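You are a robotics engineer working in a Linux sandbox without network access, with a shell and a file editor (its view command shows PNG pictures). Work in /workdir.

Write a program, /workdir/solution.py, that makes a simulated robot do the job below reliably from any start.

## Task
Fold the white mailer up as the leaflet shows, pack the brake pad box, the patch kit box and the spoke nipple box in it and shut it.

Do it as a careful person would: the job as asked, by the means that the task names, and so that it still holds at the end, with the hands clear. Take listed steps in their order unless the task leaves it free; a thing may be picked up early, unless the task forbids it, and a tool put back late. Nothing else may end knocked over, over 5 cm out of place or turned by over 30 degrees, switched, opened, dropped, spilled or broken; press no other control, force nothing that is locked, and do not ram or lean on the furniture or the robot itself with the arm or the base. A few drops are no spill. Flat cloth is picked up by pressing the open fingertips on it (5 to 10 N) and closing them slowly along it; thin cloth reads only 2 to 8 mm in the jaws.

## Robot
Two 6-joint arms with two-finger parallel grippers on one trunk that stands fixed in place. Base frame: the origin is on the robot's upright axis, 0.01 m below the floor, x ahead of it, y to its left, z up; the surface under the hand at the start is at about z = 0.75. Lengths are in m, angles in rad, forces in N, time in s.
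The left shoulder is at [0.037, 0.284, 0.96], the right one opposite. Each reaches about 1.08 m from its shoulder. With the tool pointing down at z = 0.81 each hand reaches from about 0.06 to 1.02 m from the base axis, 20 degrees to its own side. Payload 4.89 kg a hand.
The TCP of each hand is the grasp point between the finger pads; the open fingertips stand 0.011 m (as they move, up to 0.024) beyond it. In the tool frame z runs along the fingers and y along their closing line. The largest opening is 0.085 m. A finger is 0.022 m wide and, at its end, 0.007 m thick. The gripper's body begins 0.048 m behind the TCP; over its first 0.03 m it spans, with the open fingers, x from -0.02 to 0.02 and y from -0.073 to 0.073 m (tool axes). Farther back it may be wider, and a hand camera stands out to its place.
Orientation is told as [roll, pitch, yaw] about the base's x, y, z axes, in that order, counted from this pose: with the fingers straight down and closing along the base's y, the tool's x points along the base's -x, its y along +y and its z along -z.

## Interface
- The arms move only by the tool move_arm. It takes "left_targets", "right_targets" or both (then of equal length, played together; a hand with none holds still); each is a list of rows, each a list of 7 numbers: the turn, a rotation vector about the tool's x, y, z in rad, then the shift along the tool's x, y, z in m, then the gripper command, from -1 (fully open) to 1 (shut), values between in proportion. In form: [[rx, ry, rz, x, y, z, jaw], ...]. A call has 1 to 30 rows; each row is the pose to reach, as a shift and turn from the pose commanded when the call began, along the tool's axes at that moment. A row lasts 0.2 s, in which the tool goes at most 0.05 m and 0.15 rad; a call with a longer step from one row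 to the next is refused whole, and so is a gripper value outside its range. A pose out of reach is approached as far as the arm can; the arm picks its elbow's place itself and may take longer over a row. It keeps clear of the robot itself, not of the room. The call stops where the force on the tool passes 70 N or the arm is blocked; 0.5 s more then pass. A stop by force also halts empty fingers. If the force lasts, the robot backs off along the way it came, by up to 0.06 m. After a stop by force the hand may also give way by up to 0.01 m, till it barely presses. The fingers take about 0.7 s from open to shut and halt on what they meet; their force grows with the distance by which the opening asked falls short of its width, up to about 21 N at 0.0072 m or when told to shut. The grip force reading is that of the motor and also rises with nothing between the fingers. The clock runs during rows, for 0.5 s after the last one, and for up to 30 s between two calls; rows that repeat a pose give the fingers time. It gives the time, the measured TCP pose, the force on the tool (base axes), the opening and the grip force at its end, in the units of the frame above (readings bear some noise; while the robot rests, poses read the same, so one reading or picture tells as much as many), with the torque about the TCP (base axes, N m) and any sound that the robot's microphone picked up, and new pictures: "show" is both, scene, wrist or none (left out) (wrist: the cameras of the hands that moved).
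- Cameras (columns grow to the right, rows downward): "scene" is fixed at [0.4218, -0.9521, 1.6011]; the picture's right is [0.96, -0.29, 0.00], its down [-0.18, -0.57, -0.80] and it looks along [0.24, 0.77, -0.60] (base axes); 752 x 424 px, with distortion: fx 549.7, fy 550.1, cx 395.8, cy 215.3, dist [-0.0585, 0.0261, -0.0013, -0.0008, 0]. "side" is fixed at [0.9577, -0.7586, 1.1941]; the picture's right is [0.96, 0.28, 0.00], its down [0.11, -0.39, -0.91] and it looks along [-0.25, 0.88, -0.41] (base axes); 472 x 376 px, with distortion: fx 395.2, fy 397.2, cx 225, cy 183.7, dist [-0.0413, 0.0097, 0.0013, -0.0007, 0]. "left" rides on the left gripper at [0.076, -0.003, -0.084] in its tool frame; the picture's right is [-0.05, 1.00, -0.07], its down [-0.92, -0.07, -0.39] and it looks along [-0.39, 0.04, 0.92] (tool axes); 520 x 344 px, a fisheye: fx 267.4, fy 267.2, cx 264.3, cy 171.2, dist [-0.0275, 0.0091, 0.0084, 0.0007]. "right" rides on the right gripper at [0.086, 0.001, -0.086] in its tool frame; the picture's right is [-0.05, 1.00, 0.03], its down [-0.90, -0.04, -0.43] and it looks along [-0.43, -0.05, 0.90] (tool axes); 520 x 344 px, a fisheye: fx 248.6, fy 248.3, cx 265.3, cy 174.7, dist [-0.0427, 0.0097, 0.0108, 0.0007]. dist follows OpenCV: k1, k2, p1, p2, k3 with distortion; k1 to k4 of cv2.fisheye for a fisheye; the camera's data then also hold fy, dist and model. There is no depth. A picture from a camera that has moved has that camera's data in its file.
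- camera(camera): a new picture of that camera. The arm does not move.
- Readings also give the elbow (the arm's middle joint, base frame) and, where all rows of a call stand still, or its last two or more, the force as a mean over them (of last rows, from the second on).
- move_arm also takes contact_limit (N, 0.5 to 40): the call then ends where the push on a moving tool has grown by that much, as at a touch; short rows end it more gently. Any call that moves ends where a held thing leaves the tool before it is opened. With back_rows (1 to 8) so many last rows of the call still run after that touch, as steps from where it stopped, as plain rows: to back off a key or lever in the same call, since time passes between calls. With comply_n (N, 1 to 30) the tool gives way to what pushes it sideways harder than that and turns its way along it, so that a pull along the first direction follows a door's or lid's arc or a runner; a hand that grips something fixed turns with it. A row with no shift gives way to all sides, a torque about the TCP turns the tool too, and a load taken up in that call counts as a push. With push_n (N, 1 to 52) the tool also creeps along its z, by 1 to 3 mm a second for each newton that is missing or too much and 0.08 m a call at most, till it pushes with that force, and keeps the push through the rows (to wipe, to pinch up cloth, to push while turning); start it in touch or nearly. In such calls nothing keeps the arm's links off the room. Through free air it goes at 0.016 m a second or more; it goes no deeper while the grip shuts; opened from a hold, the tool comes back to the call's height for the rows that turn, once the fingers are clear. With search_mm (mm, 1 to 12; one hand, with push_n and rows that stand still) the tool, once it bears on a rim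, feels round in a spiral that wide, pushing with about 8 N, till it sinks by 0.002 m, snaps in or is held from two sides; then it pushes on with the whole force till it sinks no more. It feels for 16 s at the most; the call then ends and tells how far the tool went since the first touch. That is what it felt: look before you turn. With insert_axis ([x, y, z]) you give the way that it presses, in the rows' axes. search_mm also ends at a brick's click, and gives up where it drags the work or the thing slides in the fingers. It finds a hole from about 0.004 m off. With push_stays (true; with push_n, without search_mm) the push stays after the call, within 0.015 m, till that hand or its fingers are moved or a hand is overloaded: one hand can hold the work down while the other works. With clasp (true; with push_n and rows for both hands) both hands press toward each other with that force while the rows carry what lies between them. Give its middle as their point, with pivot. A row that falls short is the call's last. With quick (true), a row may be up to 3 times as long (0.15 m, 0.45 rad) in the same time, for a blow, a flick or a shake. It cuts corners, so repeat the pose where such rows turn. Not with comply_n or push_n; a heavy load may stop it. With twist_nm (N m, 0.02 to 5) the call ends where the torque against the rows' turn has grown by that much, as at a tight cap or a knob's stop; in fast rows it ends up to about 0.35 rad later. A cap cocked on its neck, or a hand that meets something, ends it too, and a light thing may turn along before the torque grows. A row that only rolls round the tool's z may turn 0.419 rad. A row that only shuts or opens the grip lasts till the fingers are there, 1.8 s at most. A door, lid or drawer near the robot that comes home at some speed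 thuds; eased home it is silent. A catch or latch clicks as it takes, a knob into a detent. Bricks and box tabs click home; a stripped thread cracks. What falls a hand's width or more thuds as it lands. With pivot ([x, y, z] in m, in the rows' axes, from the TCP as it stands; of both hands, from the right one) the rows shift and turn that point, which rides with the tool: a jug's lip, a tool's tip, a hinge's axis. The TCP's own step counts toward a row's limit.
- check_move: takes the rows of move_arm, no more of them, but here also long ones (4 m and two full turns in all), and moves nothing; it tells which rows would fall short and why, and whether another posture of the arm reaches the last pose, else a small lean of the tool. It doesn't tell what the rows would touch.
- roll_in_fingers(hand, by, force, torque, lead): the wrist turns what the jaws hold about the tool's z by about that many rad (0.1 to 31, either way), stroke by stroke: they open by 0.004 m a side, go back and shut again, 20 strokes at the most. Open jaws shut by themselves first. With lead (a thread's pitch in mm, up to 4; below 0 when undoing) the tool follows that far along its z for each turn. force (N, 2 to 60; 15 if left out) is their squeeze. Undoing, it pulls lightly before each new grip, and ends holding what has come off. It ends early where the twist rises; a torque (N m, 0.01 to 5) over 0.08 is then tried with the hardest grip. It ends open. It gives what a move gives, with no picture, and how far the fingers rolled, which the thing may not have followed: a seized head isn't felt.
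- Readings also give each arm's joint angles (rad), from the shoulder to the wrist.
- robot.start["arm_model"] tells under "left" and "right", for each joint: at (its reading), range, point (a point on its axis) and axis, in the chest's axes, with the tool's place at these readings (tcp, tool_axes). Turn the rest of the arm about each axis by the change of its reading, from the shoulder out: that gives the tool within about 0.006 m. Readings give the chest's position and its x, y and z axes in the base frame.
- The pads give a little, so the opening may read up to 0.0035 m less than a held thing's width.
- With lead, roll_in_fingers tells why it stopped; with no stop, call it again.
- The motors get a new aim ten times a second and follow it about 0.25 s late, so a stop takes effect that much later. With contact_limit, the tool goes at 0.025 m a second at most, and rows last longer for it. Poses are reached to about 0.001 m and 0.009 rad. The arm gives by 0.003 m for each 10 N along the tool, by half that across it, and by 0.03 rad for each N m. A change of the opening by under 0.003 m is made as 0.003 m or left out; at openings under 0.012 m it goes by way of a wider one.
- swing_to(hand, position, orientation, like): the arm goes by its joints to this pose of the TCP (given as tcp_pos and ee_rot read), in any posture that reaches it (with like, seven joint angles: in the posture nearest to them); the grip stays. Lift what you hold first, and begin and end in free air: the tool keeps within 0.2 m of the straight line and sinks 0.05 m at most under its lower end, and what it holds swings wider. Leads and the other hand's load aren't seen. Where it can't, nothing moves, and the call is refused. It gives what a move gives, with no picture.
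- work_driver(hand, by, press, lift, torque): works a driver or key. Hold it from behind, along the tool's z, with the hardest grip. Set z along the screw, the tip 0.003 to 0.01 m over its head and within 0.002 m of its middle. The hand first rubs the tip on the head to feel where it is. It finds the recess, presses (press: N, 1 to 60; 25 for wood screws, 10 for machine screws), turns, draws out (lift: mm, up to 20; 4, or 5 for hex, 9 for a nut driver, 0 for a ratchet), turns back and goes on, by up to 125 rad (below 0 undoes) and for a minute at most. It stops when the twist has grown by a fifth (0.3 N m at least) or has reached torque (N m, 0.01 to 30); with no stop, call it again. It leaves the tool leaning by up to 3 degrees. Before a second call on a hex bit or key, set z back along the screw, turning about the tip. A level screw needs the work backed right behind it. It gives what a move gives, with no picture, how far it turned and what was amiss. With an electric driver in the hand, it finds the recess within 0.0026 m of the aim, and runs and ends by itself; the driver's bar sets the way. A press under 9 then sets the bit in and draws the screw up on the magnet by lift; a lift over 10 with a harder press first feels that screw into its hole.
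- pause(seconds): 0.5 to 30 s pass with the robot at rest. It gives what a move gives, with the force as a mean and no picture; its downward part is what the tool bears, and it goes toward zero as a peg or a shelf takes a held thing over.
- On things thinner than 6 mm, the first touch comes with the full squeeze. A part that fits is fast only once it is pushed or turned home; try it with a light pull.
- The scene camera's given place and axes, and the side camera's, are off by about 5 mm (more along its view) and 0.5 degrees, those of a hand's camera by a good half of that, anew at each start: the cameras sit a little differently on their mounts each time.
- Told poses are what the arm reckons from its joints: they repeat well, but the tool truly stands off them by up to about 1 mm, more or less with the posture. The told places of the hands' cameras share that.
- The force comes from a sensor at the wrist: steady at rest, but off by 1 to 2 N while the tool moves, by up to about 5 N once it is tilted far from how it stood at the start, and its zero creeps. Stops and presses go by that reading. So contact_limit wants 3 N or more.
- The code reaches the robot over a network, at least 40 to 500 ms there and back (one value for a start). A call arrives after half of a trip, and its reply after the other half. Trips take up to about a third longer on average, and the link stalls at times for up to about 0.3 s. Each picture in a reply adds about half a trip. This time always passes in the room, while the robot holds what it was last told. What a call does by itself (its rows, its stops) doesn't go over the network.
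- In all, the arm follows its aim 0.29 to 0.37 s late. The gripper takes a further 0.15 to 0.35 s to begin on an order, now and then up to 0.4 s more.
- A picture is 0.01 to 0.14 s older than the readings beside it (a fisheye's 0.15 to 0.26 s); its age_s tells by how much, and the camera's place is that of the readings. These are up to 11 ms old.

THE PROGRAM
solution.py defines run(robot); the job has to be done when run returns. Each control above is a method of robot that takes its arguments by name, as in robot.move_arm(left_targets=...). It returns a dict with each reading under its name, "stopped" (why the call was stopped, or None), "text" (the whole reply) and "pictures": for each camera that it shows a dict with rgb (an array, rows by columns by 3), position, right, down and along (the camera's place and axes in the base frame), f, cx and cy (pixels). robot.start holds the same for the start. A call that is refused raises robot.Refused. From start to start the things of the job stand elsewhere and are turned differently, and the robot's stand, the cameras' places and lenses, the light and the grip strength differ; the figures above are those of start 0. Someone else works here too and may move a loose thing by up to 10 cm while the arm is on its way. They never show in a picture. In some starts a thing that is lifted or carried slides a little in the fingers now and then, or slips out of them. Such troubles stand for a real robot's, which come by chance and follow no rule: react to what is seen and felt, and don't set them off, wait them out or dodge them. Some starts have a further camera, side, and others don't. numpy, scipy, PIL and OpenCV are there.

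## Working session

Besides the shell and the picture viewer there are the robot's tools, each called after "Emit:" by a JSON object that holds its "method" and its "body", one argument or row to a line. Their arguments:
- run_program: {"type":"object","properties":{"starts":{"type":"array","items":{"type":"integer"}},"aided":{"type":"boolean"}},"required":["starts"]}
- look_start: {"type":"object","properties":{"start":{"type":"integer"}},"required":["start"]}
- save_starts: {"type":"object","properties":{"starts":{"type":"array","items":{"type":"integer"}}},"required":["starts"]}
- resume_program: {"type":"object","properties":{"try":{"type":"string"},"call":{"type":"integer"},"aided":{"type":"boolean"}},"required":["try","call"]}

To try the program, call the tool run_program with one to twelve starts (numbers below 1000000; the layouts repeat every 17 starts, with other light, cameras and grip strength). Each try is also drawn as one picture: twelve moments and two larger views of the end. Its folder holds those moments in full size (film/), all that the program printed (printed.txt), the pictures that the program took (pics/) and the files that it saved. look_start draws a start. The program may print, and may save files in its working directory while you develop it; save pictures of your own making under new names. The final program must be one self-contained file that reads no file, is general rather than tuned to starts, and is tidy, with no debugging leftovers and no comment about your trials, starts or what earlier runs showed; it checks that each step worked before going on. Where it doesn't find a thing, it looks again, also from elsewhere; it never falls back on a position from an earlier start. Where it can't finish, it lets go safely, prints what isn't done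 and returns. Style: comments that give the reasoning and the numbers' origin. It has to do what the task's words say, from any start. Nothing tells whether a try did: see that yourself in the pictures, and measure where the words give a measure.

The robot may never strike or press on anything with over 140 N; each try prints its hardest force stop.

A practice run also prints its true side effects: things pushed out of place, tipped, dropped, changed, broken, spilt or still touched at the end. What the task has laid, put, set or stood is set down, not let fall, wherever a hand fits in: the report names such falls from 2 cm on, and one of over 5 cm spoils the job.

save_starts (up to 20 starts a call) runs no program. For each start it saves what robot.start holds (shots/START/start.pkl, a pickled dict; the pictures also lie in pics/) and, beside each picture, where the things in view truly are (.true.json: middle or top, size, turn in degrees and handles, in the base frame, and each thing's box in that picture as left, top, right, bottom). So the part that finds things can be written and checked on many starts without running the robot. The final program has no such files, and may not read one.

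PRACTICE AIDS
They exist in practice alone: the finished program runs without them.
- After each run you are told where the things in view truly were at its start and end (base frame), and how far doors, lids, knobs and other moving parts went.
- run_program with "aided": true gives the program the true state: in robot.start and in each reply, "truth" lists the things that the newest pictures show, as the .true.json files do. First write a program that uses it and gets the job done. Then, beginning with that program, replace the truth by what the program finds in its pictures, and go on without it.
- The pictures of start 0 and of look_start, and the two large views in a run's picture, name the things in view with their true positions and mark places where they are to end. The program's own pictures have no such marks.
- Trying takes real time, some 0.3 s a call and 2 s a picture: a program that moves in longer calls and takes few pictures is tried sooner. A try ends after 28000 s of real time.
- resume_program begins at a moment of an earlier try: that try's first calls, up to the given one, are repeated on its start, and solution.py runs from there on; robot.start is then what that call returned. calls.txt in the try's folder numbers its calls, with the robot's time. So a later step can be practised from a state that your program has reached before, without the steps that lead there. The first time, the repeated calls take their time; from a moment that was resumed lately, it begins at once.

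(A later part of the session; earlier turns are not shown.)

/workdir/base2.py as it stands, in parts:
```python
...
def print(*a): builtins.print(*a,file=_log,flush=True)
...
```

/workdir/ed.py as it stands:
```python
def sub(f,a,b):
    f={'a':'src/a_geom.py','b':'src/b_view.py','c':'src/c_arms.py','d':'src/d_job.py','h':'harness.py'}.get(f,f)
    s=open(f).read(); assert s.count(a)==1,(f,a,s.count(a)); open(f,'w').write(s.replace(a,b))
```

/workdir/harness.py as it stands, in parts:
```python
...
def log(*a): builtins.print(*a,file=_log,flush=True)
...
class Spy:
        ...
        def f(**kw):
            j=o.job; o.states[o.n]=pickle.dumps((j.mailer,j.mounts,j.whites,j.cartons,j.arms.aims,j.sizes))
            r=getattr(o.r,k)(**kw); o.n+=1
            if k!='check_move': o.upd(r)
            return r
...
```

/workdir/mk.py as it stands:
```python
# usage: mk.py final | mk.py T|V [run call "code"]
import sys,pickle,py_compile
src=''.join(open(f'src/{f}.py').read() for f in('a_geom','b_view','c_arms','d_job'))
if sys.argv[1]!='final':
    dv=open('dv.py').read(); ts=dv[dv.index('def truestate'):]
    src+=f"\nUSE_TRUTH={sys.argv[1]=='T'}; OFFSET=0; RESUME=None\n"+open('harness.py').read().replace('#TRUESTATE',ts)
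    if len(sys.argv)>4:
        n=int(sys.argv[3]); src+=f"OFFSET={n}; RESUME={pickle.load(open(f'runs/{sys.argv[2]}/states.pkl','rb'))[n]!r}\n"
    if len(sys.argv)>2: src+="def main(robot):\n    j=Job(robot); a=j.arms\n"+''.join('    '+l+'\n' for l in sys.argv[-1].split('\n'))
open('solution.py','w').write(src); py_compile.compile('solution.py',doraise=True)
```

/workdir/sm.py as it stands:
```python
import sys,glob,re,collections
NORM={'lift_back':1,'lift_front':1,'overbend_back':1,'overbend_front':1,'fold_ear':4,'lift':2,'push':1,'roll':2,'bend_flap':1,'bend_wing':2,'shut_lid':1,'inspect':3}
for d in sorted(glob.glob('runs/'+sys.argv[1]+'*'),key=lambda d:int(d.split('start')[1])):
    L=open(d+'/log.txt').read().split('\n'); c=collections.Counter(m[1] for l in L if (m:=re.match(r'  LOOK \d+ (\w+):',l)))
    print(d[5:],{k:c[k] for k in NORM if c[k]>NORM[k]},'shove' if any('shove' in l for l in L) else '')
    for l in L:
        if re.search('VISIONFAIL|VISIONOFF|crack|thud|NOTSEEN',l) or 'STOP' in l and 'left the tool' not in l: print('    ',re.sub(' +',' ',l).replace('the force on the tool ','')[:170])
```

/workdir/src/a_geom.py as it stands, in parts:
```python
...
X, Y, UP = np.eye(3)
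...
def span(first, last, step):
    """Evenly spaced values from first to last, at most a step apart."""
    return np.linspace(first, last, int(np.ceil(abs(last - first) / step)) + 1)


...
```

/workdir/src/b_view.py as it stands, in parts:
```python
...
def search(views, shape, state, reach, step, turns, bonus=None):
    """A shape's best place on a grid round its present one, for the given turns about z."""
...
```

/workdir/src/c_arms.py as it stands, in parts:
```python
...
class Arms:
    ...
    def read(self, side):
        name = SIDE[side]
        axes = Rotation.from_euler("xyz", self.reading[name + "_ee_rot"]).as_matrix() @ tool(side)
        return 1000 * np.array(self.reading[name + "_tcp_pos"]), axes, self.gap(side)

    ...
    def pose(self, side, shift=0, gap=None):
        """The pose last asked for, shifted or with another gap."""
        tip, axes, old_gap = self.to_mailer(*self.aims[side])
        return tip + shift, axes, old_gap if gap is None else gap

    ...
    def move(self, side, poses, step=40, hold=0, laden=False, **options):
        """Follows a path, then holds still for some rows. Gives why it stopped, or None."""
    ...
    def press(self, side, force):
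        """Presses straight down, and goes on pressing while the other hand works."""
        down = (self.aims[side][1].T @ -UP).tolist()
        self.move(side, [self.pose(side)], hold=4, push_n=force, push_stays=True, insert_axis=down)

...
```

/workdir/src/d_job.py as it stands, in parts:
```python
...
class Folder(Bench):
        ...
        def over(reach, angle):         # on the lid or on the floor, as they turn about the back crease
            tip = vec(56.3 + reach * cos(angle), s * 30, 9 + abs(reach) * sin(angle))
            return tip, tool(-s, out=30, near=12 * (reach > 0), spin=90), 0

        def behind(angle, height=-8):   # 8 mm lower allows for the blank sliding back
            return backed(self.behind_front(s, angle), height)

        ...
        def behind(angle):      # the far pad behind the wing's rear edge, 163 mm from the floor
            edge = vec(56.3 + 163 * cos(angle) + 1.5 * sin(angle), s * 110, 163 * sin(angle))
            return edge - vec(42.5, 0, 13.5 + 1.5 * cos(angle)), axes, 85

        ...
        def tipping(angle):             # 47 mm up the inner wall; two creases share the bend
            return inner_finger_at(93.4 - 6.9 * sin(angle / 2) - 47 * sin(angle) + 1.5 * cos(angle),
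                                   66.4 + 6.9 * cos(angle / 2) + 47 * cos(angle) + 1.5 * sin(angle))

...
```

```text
truly, parts that move: white mailer right inner wall turns from 90 (shut) to 0 (open) degrees: 0 at the start, 0 to 109.7 on the way, 86.9 at the end; white mailer left inner wall turns from 90 (shut) to 0 (open) degrees: 0 at the start, 0 to 102 on the way, 86.6 at the end; white mailer right wall top turns from 90 (shut) to 0 (open) degrees: 0 at the start, 0 to 99.3 on the way, 92.5 at the end; white mailer right front ear turns from 90 (shut) to 0 (open) degrees: -0 at the start, -21.5 to 161.6 on the way, 89.5 at the end; white mailer left wall top turns from 90 (shut) to 0 (open) degrees: 0 at the start, -0.2 to 98.2 on the way, 92.8 at the end; white mailer left front ear turns from 90 (shut) to 0 (open) degrees: -0 at the start, -21.5 to 161 on the way, 89.5 at the end; white mailer right outer wall turns from 90 (shut) to 0 (open) degrees: -0 at the start, -0 to 90.4 on the way, 89.6 at the end; white mailer left outer wall turns from 90 (shut) to 0 (open) degrees: -0 at the start, -0.1 to 90.4 on the way, 89.6 at the end
The mailer is folded, packed and shut.

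start 32: the program ran to its end; ended at 799 s after 368 calls; force stops 0; side effects: none; picture: runs/051_start32/film.png
truly, at the start (base frame, m): white mailer middle [0.422, -0.029, 0.735], turned -93.0 degrees; brake pad box middle [0.532, 0.232, 0.741], turned -41.0 degrees; white mailer inside top [0.426, -0.029, 0.737], turned -93.0 degrees; patch kit box middle [0.401, -0.374, 0.741], turned -106.0 degrees; spoke nipple box middle [0.504, -0.392, 0.742], turned -113.0 degrees; white mailer left back ear middle [0.516, 0.082, 0.735], turned to 0.0 degrees (shut 90.0, open 0.0); white mailer left lid wing middle [0.604, 0.068, 0.735], turned to 0.0 degrees (shut 90.0, open 0.0); white mailer left wall top middle [0.43, 0.133, 0.735], turned to 0.0 degrees (shut 90.0, open 0.0); white mailer left outer wall middle [0.429, 0.097, 0.735], turned to -0.0 degrees (shut 90.0, open 0.0); white mailer left inner wall middle [0.432, 0.168, 0.735], turned to 0.0 degrees (shut 90.0, open 0.0); white mailer back wall middle [0.511, -0.033, 0.735], turned to -0.0 degrees (shut 90.0, open 0.0); white mailer lid middle [0.598, -0.038, 0.735], turned to -0.0 degrees (shut 90.0, open 0.0); mailer leaflet middle [0.858, -0.212, 0.866], turned -119.0 degrees; white mailer tuck flap middle [0.682, -0.042, 0.735], turned to -0.0 degrees (shut 90.0, open 0.0); white mailer left front ear middle [0.34, 0.091, 0.735], turned to -0.0 degrees (shut 90.0, open 0.0); orange t-shirt middle [0.573, -0.666, 0.764], its own corners (two of the hem, then the upper outer ends) [[0.5, -0.632, 0.735], [0.557, -0.692, 0.738], [0.546, -0.748, 0.735], [0.534, -0.568, 0.735]], the middle of its top edge [0.665, -0.707, 0.743], 18% lying open
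truly, at the end (base frame, m): white mailer middle [0.518, -0.062, 0.735], turned -90.0 degrees; brake pad box middle [0.519, -0.01, 0.744], turned 0.0 degrees; white mailer inside top [0.522, -0.062, 0.737], turned -90.0 degrees; patch kit box middle [0.523, -0.113, 0.744], turned -180.0 degrees; spoke nipple box middle [0.521, -0.062, 0.745], turned -180.0 degrees; white mailer left wall top middle [0.517, 0.028, 0.8], turned to 92.9 degrees (shut 90.0, open 0.0); white mailer right wall top middle [0.518, -0.152, 0.8], turned to 93.6 degrees (shut 90.0, open 0.0); white mailer left front ear middle [0.485, 0.028, 0.767], turned to 89.5 degrees (shut 90.0, open 0.0); white mailer left outer wall middle [0.517, 0.032, 0.768], turned to 89.6 degrees (shut 90.0, open 0.0); white mailer right front ear middle [0.486, -0.152, 0.767], turned to 89.5 degrees (shut 90.0, open 0.0); white mailer left lid wing middle [0.518, 0.021, 0.774], turned to 89.1 degrees (shut 90.0, open 0.0); white mailer right outer wall middle [0.518, -0.155, 0.768], turned to 89.6 degrees (shut 90.0, open 0.0); white mailer left inner wall middle [0.517, 0.025, 0.768], turned to 86.5 degrees (shut 90.0, open 0.0); white mailer right lid wing middle [0.519, -0.144, 0.774], turned to 89.1 degrees (shut 90.0, open 0.0); white mailer right inner wall middle [0.518, -0.148, 0.768], turned to 85.7 degrees (shut 90.0, open 0.0); white mailer left back ear middle [0.548, 0.028, 0.766], turned to 89.5 degrees (shut 90.0, open 0.0)
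truly, parts that move: white mailer left back ear turns from 90 (shut) to 0 (open) degrees: 0 at the start, -27.9 to 157.2 on the way, 89.5 at the end; white mailer left lid wing turns from 90 (shut) to 0 (open) degrees: 0 at the start, 0 to 164.2 on the way, 89.1 at the end; white mailer left wall top turns from 90 (shut) to 0 (open) degrees: 0 at the start, -0.2 to 95.5 on the way, 92.9 at the end; white mailer left outer wall turns from 90 (shut) to 0 (open) degrees: -0 at the start, -1.2 to 90.4 on the way, 89.6 at the end; white mailer left inner wall turns from 90 (shut) to 0 (open) degrees: 0 at the start, 0 to 109.7 on the way, 86.5 at the end; white mailer back wall turns from 90 (shut) to 0 (open) degrees: -0 at the start, -0 to 92.4 on the way, 91.1 at the end; white mailer lid turns from 90 (shut) to 0 (open) degrees: -0 at the start, -58.1 to 91.2 on the way, 91.2 at the end; white mailer tuck flap turns from 90 (shut) to 0 (open) degrees: -0 at the start, -0 to 117.6 on the way, 88.4 at the end
The mailer is folded, packed and shut.
```

```bash
cd /workdir; python3 sm.py 051; ./lg 051_start27 30 85
```

```text
051_start17 {} 
      SPOT 225 brake [-51.5 341.9 40.5 85.3 42. ] ERR[-46.8 -27.3 0.9 -0.7 -1. ] VISIONOFF
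051_start20 {'lift_back': 2} 
051_start21 {} 
      SPOT 82 spoke [ 215.2 -178.8 -65.6 51.5 38. ] ERR[12.2 0.8 1.1 -1.5 0. ] VISIONOFF
051_start23 {} 
051_start24 {} 
051_start25 {'push': 2} 
      SPOT 81 patch [-103.5 -272.1 61.9 61.7 42.5] ERR[ 5.3 3.3 -0.3 -13.3 -2.5] VISIONOFF
051_start26 {} 
      SPOT 82 spoke [ 193.5 -231. -64.8 50.5 39.6] ERR[10.1 4. -0.2 -1.5 1.6] VISIONOFF
051_start27 {'lift_back': 3, 'lift_front': 5} 
051_start29 {} 
051_start30 {} 
051_start31 {'lift_back': 3} 
      SPOT 111 patch [ 75.8 -261.8 64.5 59.8 40.1] ERR[ 3.2 4.4 1.5 -6.2 0.1] VISIONOFF
051_start32 {} 
[30] lift_edge:843 l[127.7 95.8 173.3] F[0.5 0.4 -0.7] g85.1/0 
[31] let_go:783 r[-20.5 2.5 49.4] F[1.2 -0.2 -0.2] g0.0/69 
 LOOK 33 lift_back:857 0s q0.59 B=1 Lid=-1 d[-0.3 0. 0. ] ERR[-0.7 -0.8 -0.2] 
[34] pin:760 r[-20.2 25.1 69.1] F[0.9 -0.3 -0.1] g0.0/69 
[35] pin:761 r[-19.3 25. 9.3] F[1. -0.2 0.1] g0.0/69 
[36] pin:762 r[-19.5 25.1 8.4] F[-6.1 1.2 29.7] g0.0/77 
[37] lift_edge:803 l[161.1 96.4 71.6] F[0.5 0.6 -0.6] g85.1/0 
[38] lift_edge:804 l[181.6 97.8 12.6] F[0.9 0.4 -0.1] g85.1/0 
[39] lift_edge:807 l[181.4 97.3 4. ] F[0.8 0.6 0.1] g85.1/0 TOUCH
[40] lift_edge:813 l[182. 97.3 3.9] F[1.3 0.1 1.6] g85.1/0 
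[41] lift_edge:826 l[178.1 95.8 3.7] F[4.2 0.5 1.6] g85.1/1 
[42] bear_on:824 l[177.8 95.4 3.6] F[10.1 3.9 1. ] g85.5/1 
[43] lift_edge:830 l[177.5 95.5 5.2] F[10.9 3.7 -0.2] g85.5/1 
[44] lift_edge:840 l[14.3 95.5 164.1] F[1.2 0.4 -0.4] g85.1/0 B=2 
[45] lift_edge:841 l[117.3 94.8 126.2] F[-0.1 0.2 0.2] g85.1/0 
[46] lift_edge:843 l[126.8 95.5 172.7] F[0.5 0.4 -0.9] g85.1/0 
[47] let_go:783 r[-19.8 2.3 49.3] F[1.1 -0.2 -0.1] g0.0/69 white=[1 0 6]0/2 
 LOOK 49 lift_back:857 0s q0.59 B=0 Lid=0 d[0. 0.3 -0.1] ERR[-0.9 -0.5 -0.2] F:5/0
[50] pin:760 r[-19.5 24.8 68.9] F[1.1 -0.3 -0.2] g0.0/69 
[51] pin:761 r[-20.1 24.7 9.2] F[0.8 -0.1 0.7] g0.0/76 white=[1 0 3]0/0 
[52] pin:762 r[-20.7 24.8 8.6] F[-5.9 1.2 29.4] g0.0/76 
[53] lift_edge:803 l[160.9 97.5 71.5] F[-0.1 0.6 -0.1] g85.1/0 
[54] lift_edge:804 l[181.7 96.9 12.5] F[0.5 0.3 0. ] g85.1/0 
[55] lift_edge:807 l[182. 97.3 4.1] F[-0.1 -0.1 1. ] g85.1/0 TOUCH
[56] lift_edge:813 l[182. 97.4 4. ] F[1. -0.1 2.3] g85.1/0 
[57] lift_edge:826 l[177.9 95.6 3.7] F[5.2 2.6 2.2] g85.1/0 
[58] bear_on:824 l[177.7 95.4 3.8] F[9.4 3.7 1.5] g85.5/1 
[59] lift_edge:830 l[177.8 95.3 5.8] F[10. 3.9 0.3] g85.5/1 
[60] lift_edge:840 l[15.7 94.5 164.1] F[1.9 0.2 0.5] g85.1/0 B=84 Lid=10 lW=4 
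[61] lift_edge:841 l[118.6 94.2 126.6] F[0.3 0.2 0.5] g85.1/0 B=48 Lid=4 lW=2 
[62] lift_edge:843 l[127.6 94.5 173.1] F[0.7 -0.2 -0.3] g85.1/0 B=34 Lid=2 
[63] let_go:783 r[-20.6 2.3 48.9] F[1.3 -0.3 -0.5] g0.0/69 
 LOOK 65 lift_back:857 1s q0.55 B=35 Lid=2 d[0.2 0.1 -0. ] ERR[-0.9 -0.5 -0.1] 
[66] lift_front:877 r[118. 30.1 74.2] F[1. -0.2 0.4] g0.0/69 
[67] lift_front:878 r[145.6 30. 18.3] F[0.8 -0.1 0.5] g0.0/69 white=[11 0 36]0/34 
[68] lift_front:880 l[-132.8 70.2 188.1] F[0.5 0.2 0.4] g0.0/69 
[69] lift_front:881 l[-108.4 44.3 59.6] F[-1.1 0.9 -0.1] g0.0/69 
[71] lift_front:882 r[12.8 30.2 21.5] F[2.7 1.2 11.1] g0.0/69 F=28 lO=2 white=[4 0 18]0/15 
[72] lift_front:886 l[-108.9 45.6 52.3] F[-5.1 1.1 0.6] g0.0/77 white=[6 0 16]-1/13 
[73] lift_front:887 r[12.7 29.4 18.8] F[3.9 -1.4 8.8] g0.0/69 F=31 
[74] lift_front:886 l[-108.4 45.8 44.7] F[-4. 1.1 0.4] g0.0/78 white=[9 -1 12]-2/9 
[75] lift_front:887 r[11.9 30.1 15.8] F[3.7 -1.7 7.9] g0.0/77 F=33 white=[9 -1 10]-2/7 
[76] lift_front:886 l[-108.8 45. 37.9] F[-3.5 0.2 0.1] g0.0/77 white=[10 -2 8]-2/5 
[77] lift_front:887 r[11.3 30.3 12.6] F[2. 0.8 7.4] g0.0/76 
[78] lift_front:886 l[-107.7 44.6 31.2] F[-0.3 0.2 0.3] g0.0/69 F=14 lO=0 white=[17 -1 3]-4/0 
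[79] lift_front:887 r[10.3 30.4 9.3] F[1.1 -0.3 0.7] g0.0/77 
[80] lift_front:888 r[10.1 30.3 8.4] F[-5.4 0.9 25.4] g0.0/77 
[81] lift_front:889 l[-68.4 45.3 45.6] F[-0.3 0.1 0.5] g0.0/69 
[82] lift_front:890 l[-121.1 44.6 16.5] F[-0. 0.5 0.5] g0.0/69 
[83] lift_front:891 l[-120.7 45.2 86.6] F[0. 1.1 -0.1] g0.0/69 
[84] let_go:783 r[10.4 7.8 50.3] F[0.8 -0.3 -0.5] g0.0/69 
 LOOK 86 lift_front:893 0s q0.53 F=14 B=33 d[14.2 8.9 -3.8] ERR[-0.6 -0.7 -0.3] 
```

```bash
cd /workdir && cat > t19.py <<'E'
import sys,glob,re
for d in sorted(glob.glob('runs/'+sys.argv[1]+'*')):
    out=[]
    for l in open(d+'/log.txt'):
        if sys.argv[2] in l:
            if 'LOOK' in l: out.append('LOOK '+' '.join(re.findall(r'\w+=-?\d+',l))+'\n     ')
            else:
                t=re.sub(r'.*g[\d.]+/\d+','',l); t=re.sub(r'[lr]O=-?\d+|white=','',t); t=re.sub(' +',' ',t).replace('[ ','[').strip(); out.append(t or '.')
    print(d[5:],'|'.join(out).rstrip())
E
python3 t19.py 051 lift_front
```

```text
051_start17 .|[11 1 33]0/33|.|.|F=21 [4 1 19]0/17|F=24 [4 1 16]0/14|F=26|F=28 [5 1 12]-1/10|F=30|[7 0 9]-1/7|F=32|F=30 [9 0 6]-2/4|.|[11 0 2]-2/0|F=75 [15 -1 2]-3/0|F=36|.|LOOK F=37 B=30
051_start20 .|[12 0 34]-0/34|.|.|F=23 [4 0 19]-0/18|F=25 [4 1 17]-0/15|F=28|F=30 [4 0 13]-0/11|F=32|F=34 [5 0 9]-0/7|.|[6 0 6]-1/4|.|F=38 [7 0 2]-1/0|F=82|F=41|.|LOOK F=41 B=32
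051_start21 .|rW=0 [12 1 34]0/34|.|.|F=21 [4 1 20]0/18|F=24 [4 1 16]0/15|F=28 [3 2 15]0/13|F=30 [3 2 12]0/10|F=33|[4 1 8]0/7|.|F=35 [6 2 5]1/4|.|F=40 [6 2 2]1/0|F=82|F=41|.|LOOK F=42 B=32
051_start23 .|[10 0 33]0/33|.|.|F=24 [3 0 19]0/18|F=26 [3 0 16]0/15|F=29|F=32 [3 0 12]0/11|F=34|F=36 [4 1 8]1/7|.|F=38 [4 1 5]1/4|.|F=42 [4 1 1]1/0|F=84|F=42|.|LOOK F=42 B=32
051_start24 .|[11 0 35]-0/34|.|.|F=26 [3 0 19]-0/16|F=31 [3 0 15]-0/12|F=33|F=35 [3 0 11]-0/9|.|F=38 [5 0 8]1/5|.|[6 1 5]1/2|.|F=41 [6 1 3]1/0|F=84|F=41|.|LOOK F=40 B=32
051_start25 .|[11 0 33]0/33|.|.|F=23 [2 0 20]-1/18|F=27 [4 -1 16]-1/14|F=30|F=34 [3 -1 12]-1/10|.|F=37 [4 -1 9]-1/7|.|[7 -2 6]-1/4|.|F=40 [8 0 2]-1/0|F=81|F=40|.|LOOK F=40 B=32
051_start26 .|[11 1 34]0/33|.|.|F=26 [4 1 18]0/16|F=28 [4 1 16]0/13|F=31 [4 1 14]0/12|F=33 [4 2 12]0/9|F=35|[6 2 8]0/6|.|[7 2 5]1/3|.|F=39 [8 2 2]1/0|F=82|F=40|.|LOOK F=40 B=32
051_start27 .|[11 0 36]0/34|.|.|F=28 [4 0 18]0/15|[6 0 16]-1/13|F=31|[9 -1 12]-2/9|F=33 [9 -1 10]-2/7|[10 -2 8]-2/5|.|F=14 [17 -1 3]-4/0|.|.|.|.|.|LOOK F=14 B=33
     |.|[11 1 35]0/34|.|.|F=30 [4 1 17]0/14|[6 -1 14]-1/11|.|[8 -1 12]-1/9|.|F=28 [11 0 9]-2/6|[12 -1 7]-2/4|F=14 [17 -2 3]-2/0|.|.|.|.|.|LOOK F=15 B=32
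     |.|[12 0 35]0/34|.|.|F=29 [4 0 17]0/14|[6 -1 15]0/11|F=31|[8 -1 11]-1/8|.|F=28 [11 -2 8]-1/5|F=14 [16 -2 3]-2/0|.|.|.|.|.|.|LOOK F=14 B=32
     |.|Lid=0 [12 0 35]1/34|.|.|F=28 [4 1 17]-0/14|[7 -1 15]-0/12|.|[9 -1 12]-0/9|[9 -1 11]-0/7|F=25 [13 -2 9]-1/6|F=15 [16 -1 3]-2/0|.|.|.|.|.|.|LOOK F=15 B=33
     |.|[11 1 35]0/34|.|.|F=30 [3 0 17]0/14|[4 0 15]-1/12|F=32 [4 0 13]-1/10|[8 -1 11]-1/8|.|F=30 [10 -1 9]-2/5|[11 -1 7]-2/4|F=15 [17 -1 3]-3/0|.|.|.|.|.|LOOK F=16 B=33
051_start29 .|[10 -1 32]0/33|.|.|F=20 [4 0 20]0/19|[4 0 17]0/16|F=25|[4 -2 13]0/12|F=30|F=32 [4 -2 9]-1/8|.|[7 -2 6]-1/5|.|F=38 [7 -2 1]-1/0|F=82|F=40|.|LOOK F=44 B=31
051_start30 .|[11 -1 33]-0/34|.|.|.|F=24 [3 -1 20]-0/18|F=27 [4 0 17]-0/16|F=30 [3 -1 16]-0/14|F=33 [3 -1 13]-0/11|.|F=37 [4 -1 9]-0/8|.|[7 -2 6]-0/5|.|F=43 [6 -1 2]-0/0|F=84|F=42|.|LOOK F=42 B=33
051_start31 .|[9 0 33]0/32|.|.|F=18 [4 1 21]0/19|F=21 [4 1 18]0/16|F=25|F=29 [4 1 13]0/11|.|F=31 [6 1 10]0/8|.|[7 1 7]1/5|.|F=37 [7 1 2]1/0|F=81|F=40|.|LOOK F=40 B=31
051_start32 .|[11 0 36]-0/34|.|.|F=30 [2 1 18]-0/15|F=33 [2 0 15]-0/12|F=35|F=38 [2 0 11]-0/8|.|F=41 [3 1 8]-0/4|.|[4 1 5]1/1|.|F=43 [4 1 3]1/0|F=85|F=42|.|LOOK F=42 B=32
```

```bash
cd /workdir && cat > t20.py <<'E'
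import sys,glob,re
for d in sorted(sum([glob.glob('runs/'+p+'*') for p in sys.argv[2:]],[])):
    L=open(d+'/log.txt').read().split('\n')
    for i,l in enumerate(L):
        if 'LOOK' in l and ' '+sys.argv[1]+':' in l:
            seg=[x for x in L[max(0,i-14):i] if 'lift_edge' in x or 'bear_on' in x][-6:-2]
            out=[]
            for x in seg:
                m=re.search(r'\] (\w+):\d+ \w\[(.*?)\] F\[(.*?)\] g\S+(.*)',x); p=[float(v) for v in m[2].split()]; f=[float(v) for v in m[3].split()]
                out.append(f"z{p[2]:.1f} F{f[0]:.0f},{f[1]:.0f},{f[2]:.1f} "+re.sub(r'white.*','',m[4]).strip())
            print(d[5:].replace('start',''),'|'.join(out))
E
python3 t20.py lift_back 048 051
```

```text
048_1 z3.3 F5,-2,1.8 |z3.3 F8,-3,1.3 |z5.3 F8,-1,-0.3 |z166.7 F2,-4,7.5 B=81 Lid=13 rW=5
048_10 z2.9 F3,-0,2.4 |z2.9 F9,2,1.5 |z5.4 F7,3,-0.1 |z163.7 F2,0,2.3 B=84 Lid=10 lW=4
048_11 z1.5 F4,1,0.0 |z1.5 F7,3,-0.4 |z2.7 F8,4,-0.3 |z163.6 F2,2,3.9 B=83 Lid=12 lW=4
048_12 z2.5 F5,1,3.3 |z2.7 F8,2,3.1 |z4.8 F6,1,-0.3 |z166.9 F2,4,7.1 B=81 Lid=12 lW=5
048_15 z3.8 F3,-2,1.5 |z3.7 F7,-3,0.9 |z6.0 F7,-4,0.2 |z164.0 F2,-1,2.6 B=84 Lid=10 rW=4
048_16 z2.7 F4,-1,0.5 |z2.7 F7,-2,-0.1 |z4.0 F7,-2,-0.2 |z166.4 F2,-2,6.6 B=81 Lid=12 rW=5
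048_2 z4.3 F3,-2,0.9 |z4.2 F6,-2,0.2 |z5.8 F7,-3,0.0 |z168.8 F2,-1,6.7 B=80 Lid=13 rW=4
048_3 z4.7 F5,0,0.5 |z4.6 F7,2,-0.1 |z5.9 F10,1,-0.3 |z169.0 F2,4,6.5 B=80 Lid=13 lW=4
048_5 z3.4 F2,-2,2.9 |z3.5 F9,-1,-0.2 |z4.8 F10,-1,0.0 |z164.9 F2,-2,4.0 B=83 Lid=11 rW=4
048_6 z2.6 F6,-0,3.2 |z2.7 F10,0,1.1 |z3.6 F11,1,-0.1 |z166.5 F2,-4,8.0 B=80 Lid=14 rW=5
048_7 z1.2 F5,-1,1.5 |z1.2 F7,-2,0.6 |z2.7 F7,-3,-0.4 |z163.7 F1,-3,6.4 B=82 Lid=13 rW=5
048_8 z2.5 F1,1,2.9 |z2.4 F6,3,0.8 |z4.3 F8,3,-0.1 |z166.4 F1,3,7.5 B=80 Lid=14 lW=4
051_17 z2.8 F2,1,2.7 |z3.0 F8,1,1.3 |z5.0 F9,0,-0.1 |z166.7 F2,4,8.5 B=80 Lid=14 lW=4
051_20 z3.8 F3,3,0.9 |z3.7 F8,2,-0.3 |z5.3 F8,2,-0.9 |z163.7 F1,0,-0.4 B=3
051_20 z3.9 F6,3,0.1 |z4.3 F11,2,-0.1 |z5.9 F11,2,-0.6 |z163.1 F2,1,0.8 B=84 Lid=10 lW=4
051_21 z2.5 F4,-2,1.6 |z2.5 F7,-3,1.0 |z4.4 F8,-4,-0.8 |z166.1 F1,-5,7.1 B=82 Lid=13 rW=5
051_23 z2.7 F2,-0,3.0 |z2.6 F7,-0,1.8 |z4.8 F9,-0,-0.8 |z166.2 F2,-6,7.5 B=80 Lid=14 rW=6
051_24 z4.8 F4,0,3.0 |z4.9 F8,-2,2.1 |z6.9 F9,-3,-0.2 |z165.0 F2,-0,2.1 B=84 Lid=10 rW=4
051_25 z2.8 F-0,-0,2.2 |z3.0 F6,3,0.9 |z5.4 F6,3,-0.7 |z166.9 F2,2,6.4 B=80 Lid=13 lW=5
051_26 z3.3 F3,-2,1.4 |z3.5 F9,-2,-0.1 |z5.2 F10,-2,-0.8 |z165.2 F2,-5,7.0 B=82 Lid=13 rW=5
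051_27 z3.8 F5,1,1.6 |z3.7 F9,3,1.1 |z5.1 F10,4,-0.6 |z164.4 F0,1,0.0 
051_27 z3.7 F4,0,1.6 |z3.6 F10,4,1.0 |z5.2 F11,4,-0.2 |z164.1 F1,0,-0.4 B=2
051_27 z3.7 F5,3,2.2 |z3.8 F9,4,1.5 |z5.8 F10,4,0.3 |z164.1 F2,0,0.5 B=84 Lid=10 lW=4
051_29 z2.2 F3,1,3.3 |z2.3 F10,1,2.4 |z4.2 F9,3,0.3 |z166.4 F2,5,8.4 B=80 Lid=14 lW=4
051_30 z2.6 F4,1,3.2 |z2.7 F12,2,-0.3 |z4.5 F11,4,-0.3 |z165.1 F2,4,6.2 B=81 Lid=13 lW=5
051_31 z3.2 F5,-0,2.0 |z3.1 F7,-1,1.5 |z5.6 F9,-0,-0.9 |z163.9 F-0,0,-0.5 
051_31 z3.6 F4,-1,-0.2 |z3.9 F11,-1,0.0 |z6.6 F11,-1,-0.3 |z163.0 F0,0,-0.3 B=6
051_31 z3.3 F5,0,2.4 |z3.3 F11,-0,1.0 |z5.3 F11,-1,-0.1 |z166.4 F1,-5,7.6 B=80 Lid=16 rW=4
051_32 z4.6 F2,-2,2.1 |z4.5 F7,-3,1.0 |z6.7 F8,-3,0.7 |z164.8 F2,-2,3.4 B=84 Lid=10 rW=4
```

```bash
cd /workdir && python3 - <<'E'
from ed import sub
sub('d','''        def behind(angle, height=-8):   # 8 mm lower allows for the blank sliding back
''','''        def behind(angle, height=-4):   # 4 mm lower allows for the blank sliding back
''')
sub('d','''        arms.move(-s, tipping[::-2] + [over(-46, a) for a in (70, *span(back + 8, 11, 2))])
        # The edge slides down by a pad's length. The finger follows it in steps that are too
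        # small to pull the floor away from under the other hand.
        for angle, height in ((8, 13), (5, 6), (2, -1), (0, -8)):
            arms.move(s, [behind(back + 18, height)], step=4)
            arms.move(-s, [over(-46, angle)])
        arms.press(-s, 25)
''','''        # Pressing close to the crease takes some 17 N, which also keeps the blank from sliding.
        arms.move(-s, tipping[::-2] + [over(-30, a) for a in (70, *span(back + 8, 3, 3))])
        # The edge sinks by a pad's length. The finger follows it in steps that are too
        # small to pull the floor away from under the other hand.
        for height in (14, 8, 2, -4):
            arms.move(s, [behind(back + 18, height)], step=4)
            arms.move(-s, [arms.pose(-s, -2 * UP)])
        arms.press(-s, 30)
''')
sub('d',"6.5 + attempt, -0.5)","6.5 + attempt % 3, -0.5)")
sub('d','''lambda: self.mailer["back"] > 24)''','''lambda: self.mailer["back"] > 24, tries=8)''')
E
python3 mk.py V 051_start27 65 "j.lift_front(1)"
```

```text
(no output)
```

Emit:
{"method": "resume_program", "body": {
  "try": "051_start27",
  "call": 65,
  "aided": true
}}

```text
start 27: the program ran to its end; ended at 190 s after 20 calls; force stops 0; side effects: none; picture: runs/052_start27/film.png
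truly, at the start (base frame, m): white mailer middle [0.377, 0.022, 0.742], turned -54.0 degrees; brake pad box middle [0.361, 0.431, 0.749], turned -29.0 degrees; white mailer inside top [0.38, 0.024, 0.744], turned -54.0 degrees; patch kit box middle [0.435, -0.257, 0.749], turned -90.0 degrees; spoke nipple box middle [0.528, -0.222, 0.749], turned -95.0 degrees; white mailer left lid wing middle [0.458, 0.211, 0.742], turned to 0.0 degrees (shut 90.0, open 0.0); white mailer tuck flap middle [0.588, 0.174, 0.742], turned to -0.0 degrees (shut 90.0, open 0.0); white mailer lid middle [0.52, 0.125, 0.742], turned to -0.0 degrees (shut 90.0, open 0.0); orange t-shirt middle [0.664, -0.486, 0.771], its own corners (two of the hem, then the upper outer ends) [[0.586, -0.468, 0.742], [0.654, -0.515, 0.745], [0.655, -0.572, 0.742], [0.606, -0.399, 0.742]], the middle of its top edge [0.763, -0.507, 0.75], 18% lying open; white mailer left back ear middle [0.381, 0.167, 0.742], turned to 0.0 degrees (shut 90.0, open 0.0); white mailer back wall middle [0.449, 0.074, 0.742], turned to -0.0 degrees (shut 90.0, open 0.0); white mailer right lid wing middle [0.582, 0.04, 0.742], turned to 0.0 degrees (shut 90.0, open 0.0); white mailer left outer wall middle [0.303, 0.124, 0.742], turned to -0.0 degrees (shut 90.0, open 0.0); white mailer right inner wall middle [0.492, -0.138, 0.742], turned to 0.0 degrees (shut 90.0, open 0.0); white mailer left wall top middle [0.282, 0.153, 0.742], turned to -0.0 degrees (shut 90.0, open 0.0); white mailer right back ear middle [0.515, -0.02, 0.742], turned to 0.0 degrees (shut 90.0, open 0.0)
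truly, at the end (base frame, m): white mailer middle [0.382, 0.025, 0.742], turned -55.0 degrees; brake pad box middle [0.361, 0.431, 0.749], turned -29.0 degrees; white mailer inside top [0.385, 0.027, 0.744], turned -55.0 degrees; patch kit box middle [0.435, -0.257, 0.749], turned -90.0 degrees; spoke nipple box middle [0.528, -0.222, 0.749], turned -95.0 degrees; white mailer back wall middle [0.451, 0.073, 0.76], turned to 33.2 degrees (shut 90.0, open 0.0); white mailer front wall middle [0.316, -0.021, 0.763], turned to 40.9 degrees (shut 90.0, open 0.0); white mailer lid middle [0.511, 0.114, 0.809], turned to 0.9 degrees (shut 90.0, open 0.0); white mailer right back ear middle [0.515, -0.023, 0.759], turned to 0.0 degrees (shut 90.0, open 0.0); white mailer right outer wall middle [0.454, -0.078, 0.742], turned to 0.3 degrees (shut 90.0, open 0.0); white mailer left back ear middle [0.385, 0.167, 0.759], turned to 0.0 degrees (shut 90.0, open 0.0); white mailer left outer wall middle [0.311, 0.129, 0.742], turned to 0.3 degrees (shut 90.0, open 0.0); white mailer right front ear middle [0.382, -0.115, 0.763], turned to -0.0 degrees (shut 90.0, open 0.0); white mailer left front ear middle [0.251, 0.074, 0.763], turned to -0.0 degrees (shut 90.0, open 0.0); white mailer right lid wing middle [0.571, 0.027, 0.809], turned to -0.0 degrees (shut 90.0, open 0.0); white mailer right wall top middle [0.474, -0.108, 0.743], turned to -0.0 degrees (shut 90.0, open 0.0)
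truly, parts that move: white mailer left lid wing turns from 90 (shut) to 0 (open) degrees: 0 at the start, 0 to 3.7 on the way, 1.3 at the end; white mailer tuck flap turns from 90 (shut) to 0 (open) degrees: -0 at the start, -0.5 to 1.2 on the way, 1.1 at the end; white mailer lid turns from 90 (shut) to 0 (open) degrees: -0 at the start, -0 to 10.4 on the way, 0.9 at the end; white mailer left back ear turns from 90 (shut) to 0 (open) degrees: 0 at the start, 0 to 0 on the way, 0 at the end; white mailer back wall turns from 90 (shut) to 0 (open) degrees: -0 at the start, -0 to 83.6 on the way, 33.2 at the end; white mailer right lid wing turns from 90 (shut) to 0 (open) degrees: 0 at the start, -0.1 to 0 on the way, -0 at the end; white mailer left outer wall turns from 90 (shut) to 0 (open) degrees: -0 at the start, -0 to 3.5 on the way, 0.3 at the end; white mailer right inner wall turns from 90 (shut) to 0 (open) degrees: 0 at the start, 0 to 0 on the way, -0 at the end
```

```bash
cd /workdir && ./lg $(ls runs | tail -1) 0
```

```text
[66] lift_front:877 r[118.4 29.9 74.2] F[0.6 -0.3 0.5] g0.0/68 B=34 Lid=2 
[67] lift_front:878 r[146.1 30.3 18.5] F[0.6 0.2 0.6] g0.0/69 white=[11 0 36]0/34 
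[68] lift_front:880 l[-133.2 70.2 188.8] F[0.6 0.5 -0.1] g0.0/69 
[69] lift_front:881 l[-107.7 44.6 59. ] F[-0.7 0.2 -0.5] g0.0/69 
[70] lift_front:883 r[27. 29.4 16.6] F[1.2 1.1 16.4] g0.0/76 F=31 lO=4 rO=2 white=[3 0 18]0/15 
[71] lift_front:887 l[-109.8 45. 53. ] F[-5.1 -0.3 0.8] g0.0/77 F=35 white=[3 0 14]0/11 
[72] lift_front:888 r[26.6 29.6 14.4] F[1. 1.1 14.7] g0.0/76 F=37 lO=2 
[73] lift_front:887 l[-109.3 45.2 46.5] F[-3.6 0.3 0.3] g0.0/77 F=42 white=[2 0 10]0/7 
[74] lift_front:888 r[26.7 29.5 11. ] F[-0.6 0.7 13.2] g0.0/76 F=44 white=[2 0 7]-1/4 
[75] lift_front:887 l[-108.9 45.3 40.6] F[-4.2 2. -0.1] g0.0/77 F=46 white=[4 -1 4]-1/1 
[76] lift_front:888 r[27.3 29.3 8.7] F[1.3 -1.6 11.6] g0.0/77 F=48 
[77] lift_front:887 l[-109.1 45.5 35.8] F[-5.2 0.9 1.9] g0.0/76 F=42 lO=0 rO=0 white=[6 0 3]-1/0 
[78] lift_front:888 r[27.3 29.3 8.6] F[0.8 -1.2 16.1] g0.0/77 
[79] lift_front:889 r[27.3 29.3 8.6] F[-3. -0.7 30. ] g0.0/76 
[80] lift_front:890 l[-69.9 44.7 49.9] F[-3.1 0.5 0.7] g0.0/77 F=82 
[81] lift_front:891 l[-121.3 44.8 20.5] F[0.1 0.4 0.4] g0.0/69 F=41 
[82] lift_front:892 l[-121.1 44.6 90.8] F[-0.4 0.3 -0.2] g0.0/69 
[83] let_go:783 r[25.9 7.3 48.2] F[0.8 -0.4 -0.4] g0.0/69 
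 LOOK 85 lift_front:894 1s q0.53 F=42 B=33 d[4.7 2.9 -1.2] ERR[-0.9 -0.7 -0.2] 
```

```bash
cd /workdir && python3 - <<'E'
from ed import sub
sub('d','''        def behind(angle, height=-4):   # 4 mm lower allows for the blank sliding back
''','''        def behind(angle, height=-2):   # a little low, since the blank slides back a bit
''')
sub('d','(14, 8, 2, -4)','(13, 6, -2)')
E
./lg 051_start31 111 | grep -E "LOOK|SPOT" | cut -c1-150 | tail -22; ./lg 051_start31 378 | cut -c1-130
```

```text
 LOOK 233 roll:1106 1s q0.40 rO=89 rT=89 rI=87 B=89 Lid=-4 d[-0.2 0.4 -0.2] ERR[-0.9 1. 0. ] lbE:85/90 lI:94/86 rT:89/93
 LOOK 237 fold_tray:1121 1s q0.38 F=90 B=89 Lid=-4 d[0.4 -2. 0.2] ERR[-0.6 -1.3 0.2] lI:94/86 rbE:86/90 rT:89/93
 SPOT 241 brake [45.1 273.9 -12.7 85.1 42.4] ERR[-0.1 -0.4 0.2 0.1 -0.6]
 SPOT 244 brake [45. 274. -12.5 85.1 42.1] ERR[-0.1 -0.2 0.4 0.1 -0.9]
 LOOK 265 inspect:1138 0s q0.36 d[0.8 -0.3 -0.1] ERR[0.2 -1.5 0.2] lI:94/86 rT:90/93
 SPOT 265 brake [2.9 49.6 -0.1 85.1 42.1] ERR[0.6 -0.3 -0.2 0.1 -0.9]
 SPOT 270 patch [75.2 -305. 62.7 65. 38.9] ERR[0.3 -0.4 -0.5 -1. -1.1]
 SPOT 273 patch [75.2 -304.7 62.7 65.2 38.9] ERR[0.3 -0.1 -0.4 -0.8 -1.1]
 LOOK 294 inspect:1138 0s q0.37 d[0.3 -0. -0. ] ERR[0.4 -1.5 0.2] lI:94/86
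 SPOT 294 patch [2.3 -46.1 -0.8 65.2 38.9] ERR[-0. -0.9 0. -0.8 -1.1]
 SPOT 299 spoke [151.6 -256.4 74.6 49.7 36.4] ERR[-0.6 -1.2 0.4 -1.3 -0.6]
 SPOT 302 spoke [151.5 -256.1 74.5 50. 36.4] ERR[-0.7 -0.8 0.3 -1. -0.6]
 LOOK 322 inspect:1138 0s q0.37 d[0. -0.3 0. ] ERR[0.6 -1.8 0.3] lI:93/86
 SPOT 322 spoke [3.9 -0.1 0.1 50. 36.4] ERR[0.2 -0.4 -0.1 -1. -0.6]
 LOOK 330 shut:1408 0s q0.35 Lid=-5 d[-0.9 0.6 0.2] ERR[-0.3 -1. 0.2] lfE:94/90 lI:93/86 rbE:86/90
 LOOK 339 bend_flap:1311 1s q0.35 Lid=-4 T=64 d[0.5 0. 0.2] ERR[-0.2 -1.5 0.1] lfE:94/90 lI:93/86 rbE:86/90
 LOOK 353 bend_wing:1348 1s q0.38 Lid=-4 lW=91 d[-0.2 0.1 0.1] ERR[-0.4 -1.4 0.3] lfE:94/90 lI:93/86 rbE:86/90 rT:90/93
 LOOK 357 shut:1413 0s q0.36 d[-0.2 1.6 -0.8] ERR[-0.4 0.1 -0.4] lfE:94/90 lI:95/86 rbE:86/90 rT:90/93
 LOOK 363 shut:1408 0s q0.40 Lid=-6 d[1.1 -0.1 -0.6] ERR[0.1 0.8 -0.7] lfE:93/90 lbE:85/90 lI:95/86 rT:90/93
 LOOK 377 bend_wing:1348 1s q0.41 Lid=-6 rW=91 d[-1.3 0.4 0.4] ERR[-0.5 0.5 -0.2] lfE:93/90 lbE:85/90 lI:94/86 rT:89/93
 LOOK 381 shut:1413 0s q0.36 d[0.9 -0.5 -0. ] ERR[-0.6 -0.4 0.3] lfE:93/90 lW:90/87 lI:95/86 rbE:86/90 rT:89/93
 LOOK 401 shut_lid:1398 1s q0.39 Lid=93 T=84 d[0. 0.7 -0.1] ERR[-0.8 -0.4 0.1] lfE:93/90 lI:95/87 rbE:86/90 rT:89/92
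[378] let_go:781 l[-55.5 21.5 39.3] F[1.4 -1.1 -0.3] g34.9/0 
[379] let_go:783 l[-56. 48. 88.2] F[2.2 -0.9 -0.5] g34.9/0 Lid=-9 lW=87 brake=[5 49 13]-0/0 
 LOOK 381 shut:1413 0s q0.36 d[0.9 -0.5 -0. ] ERR[-0.6 -0.4 0.3] lfE:93/90 lW:90/87 lI:95/86 rbE:86/90 rT:89/93
[383] pin:760 r[0.1 -95.7 131.6] F[-1.7 0.4 -1.6] g75.6/0 
[384] pin:761 r[0.4 -95.9 72.8] F[-1.5 0.9 -1.4] g75.6/0 
[385] pin:762 r[0.8 -97.6 65.5] F[-2.7 -4. 10. ] g75.6/4 rT=92 
[386] close_lid:1370 l[36.6 23.7 160.2] F[1.1 -0.5 -0.7] g85.3/0 
[387] close_lid:1370 l[37.8 25.4 160.6] F[0.7 -0.9 -0.1] g85.3/0 
[388] close_lid:1371 l[-49.7 25. 126.1] F[2.2 -1.9 1.6] g85.3/0 Lid=50 
[389] close_lid:1373 l[-34. 24.9 123. ] F[1.6 -1.5 1.1] g51.8/1 
[390] close_lid:1375 l[-11.8 25. 105.3] F[-2.5 -1.3 4.1] g52.9/3 T=113 
[391] close_lid:1376 l[-23.3 25. 82.1] F[1. -0.3 2.9] g52.9/3 Lid=68 T=108 lW=89 
[392] close_lid:1378 l[-28.9 25.6 91.1] F[3.7 -0.6 1.9] g62.6/2 T=104 
[393] press_lid:1382 l[-32.1 25.5 70.4] F[0.3 -0.5 2.7] g62.6/1 Lid=91 T=88 TOUCH
[395] press_lid:1384 l[-32.2 24.6 81.6] F[1.6 -1. -0.8] g62.6/0 
[396] press_lid:1385 l[-32.5 25.1 151.4] F[0.8 -0.6 -0.8] g62.6/0 
[398] let_go:783 r[0.8 -120.4 115.6] F[-1.7 1.1 -2.3] g74.9/0 
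 LOOK 401 shut_lid:1398 1s q0.39 Lid=93 T=84 d[0. 0.7 -0.1] ERR[-0.8 -0.4 0.1] lfE:93/90 lI:95/87 rbE:86/90 rT:89/92
```

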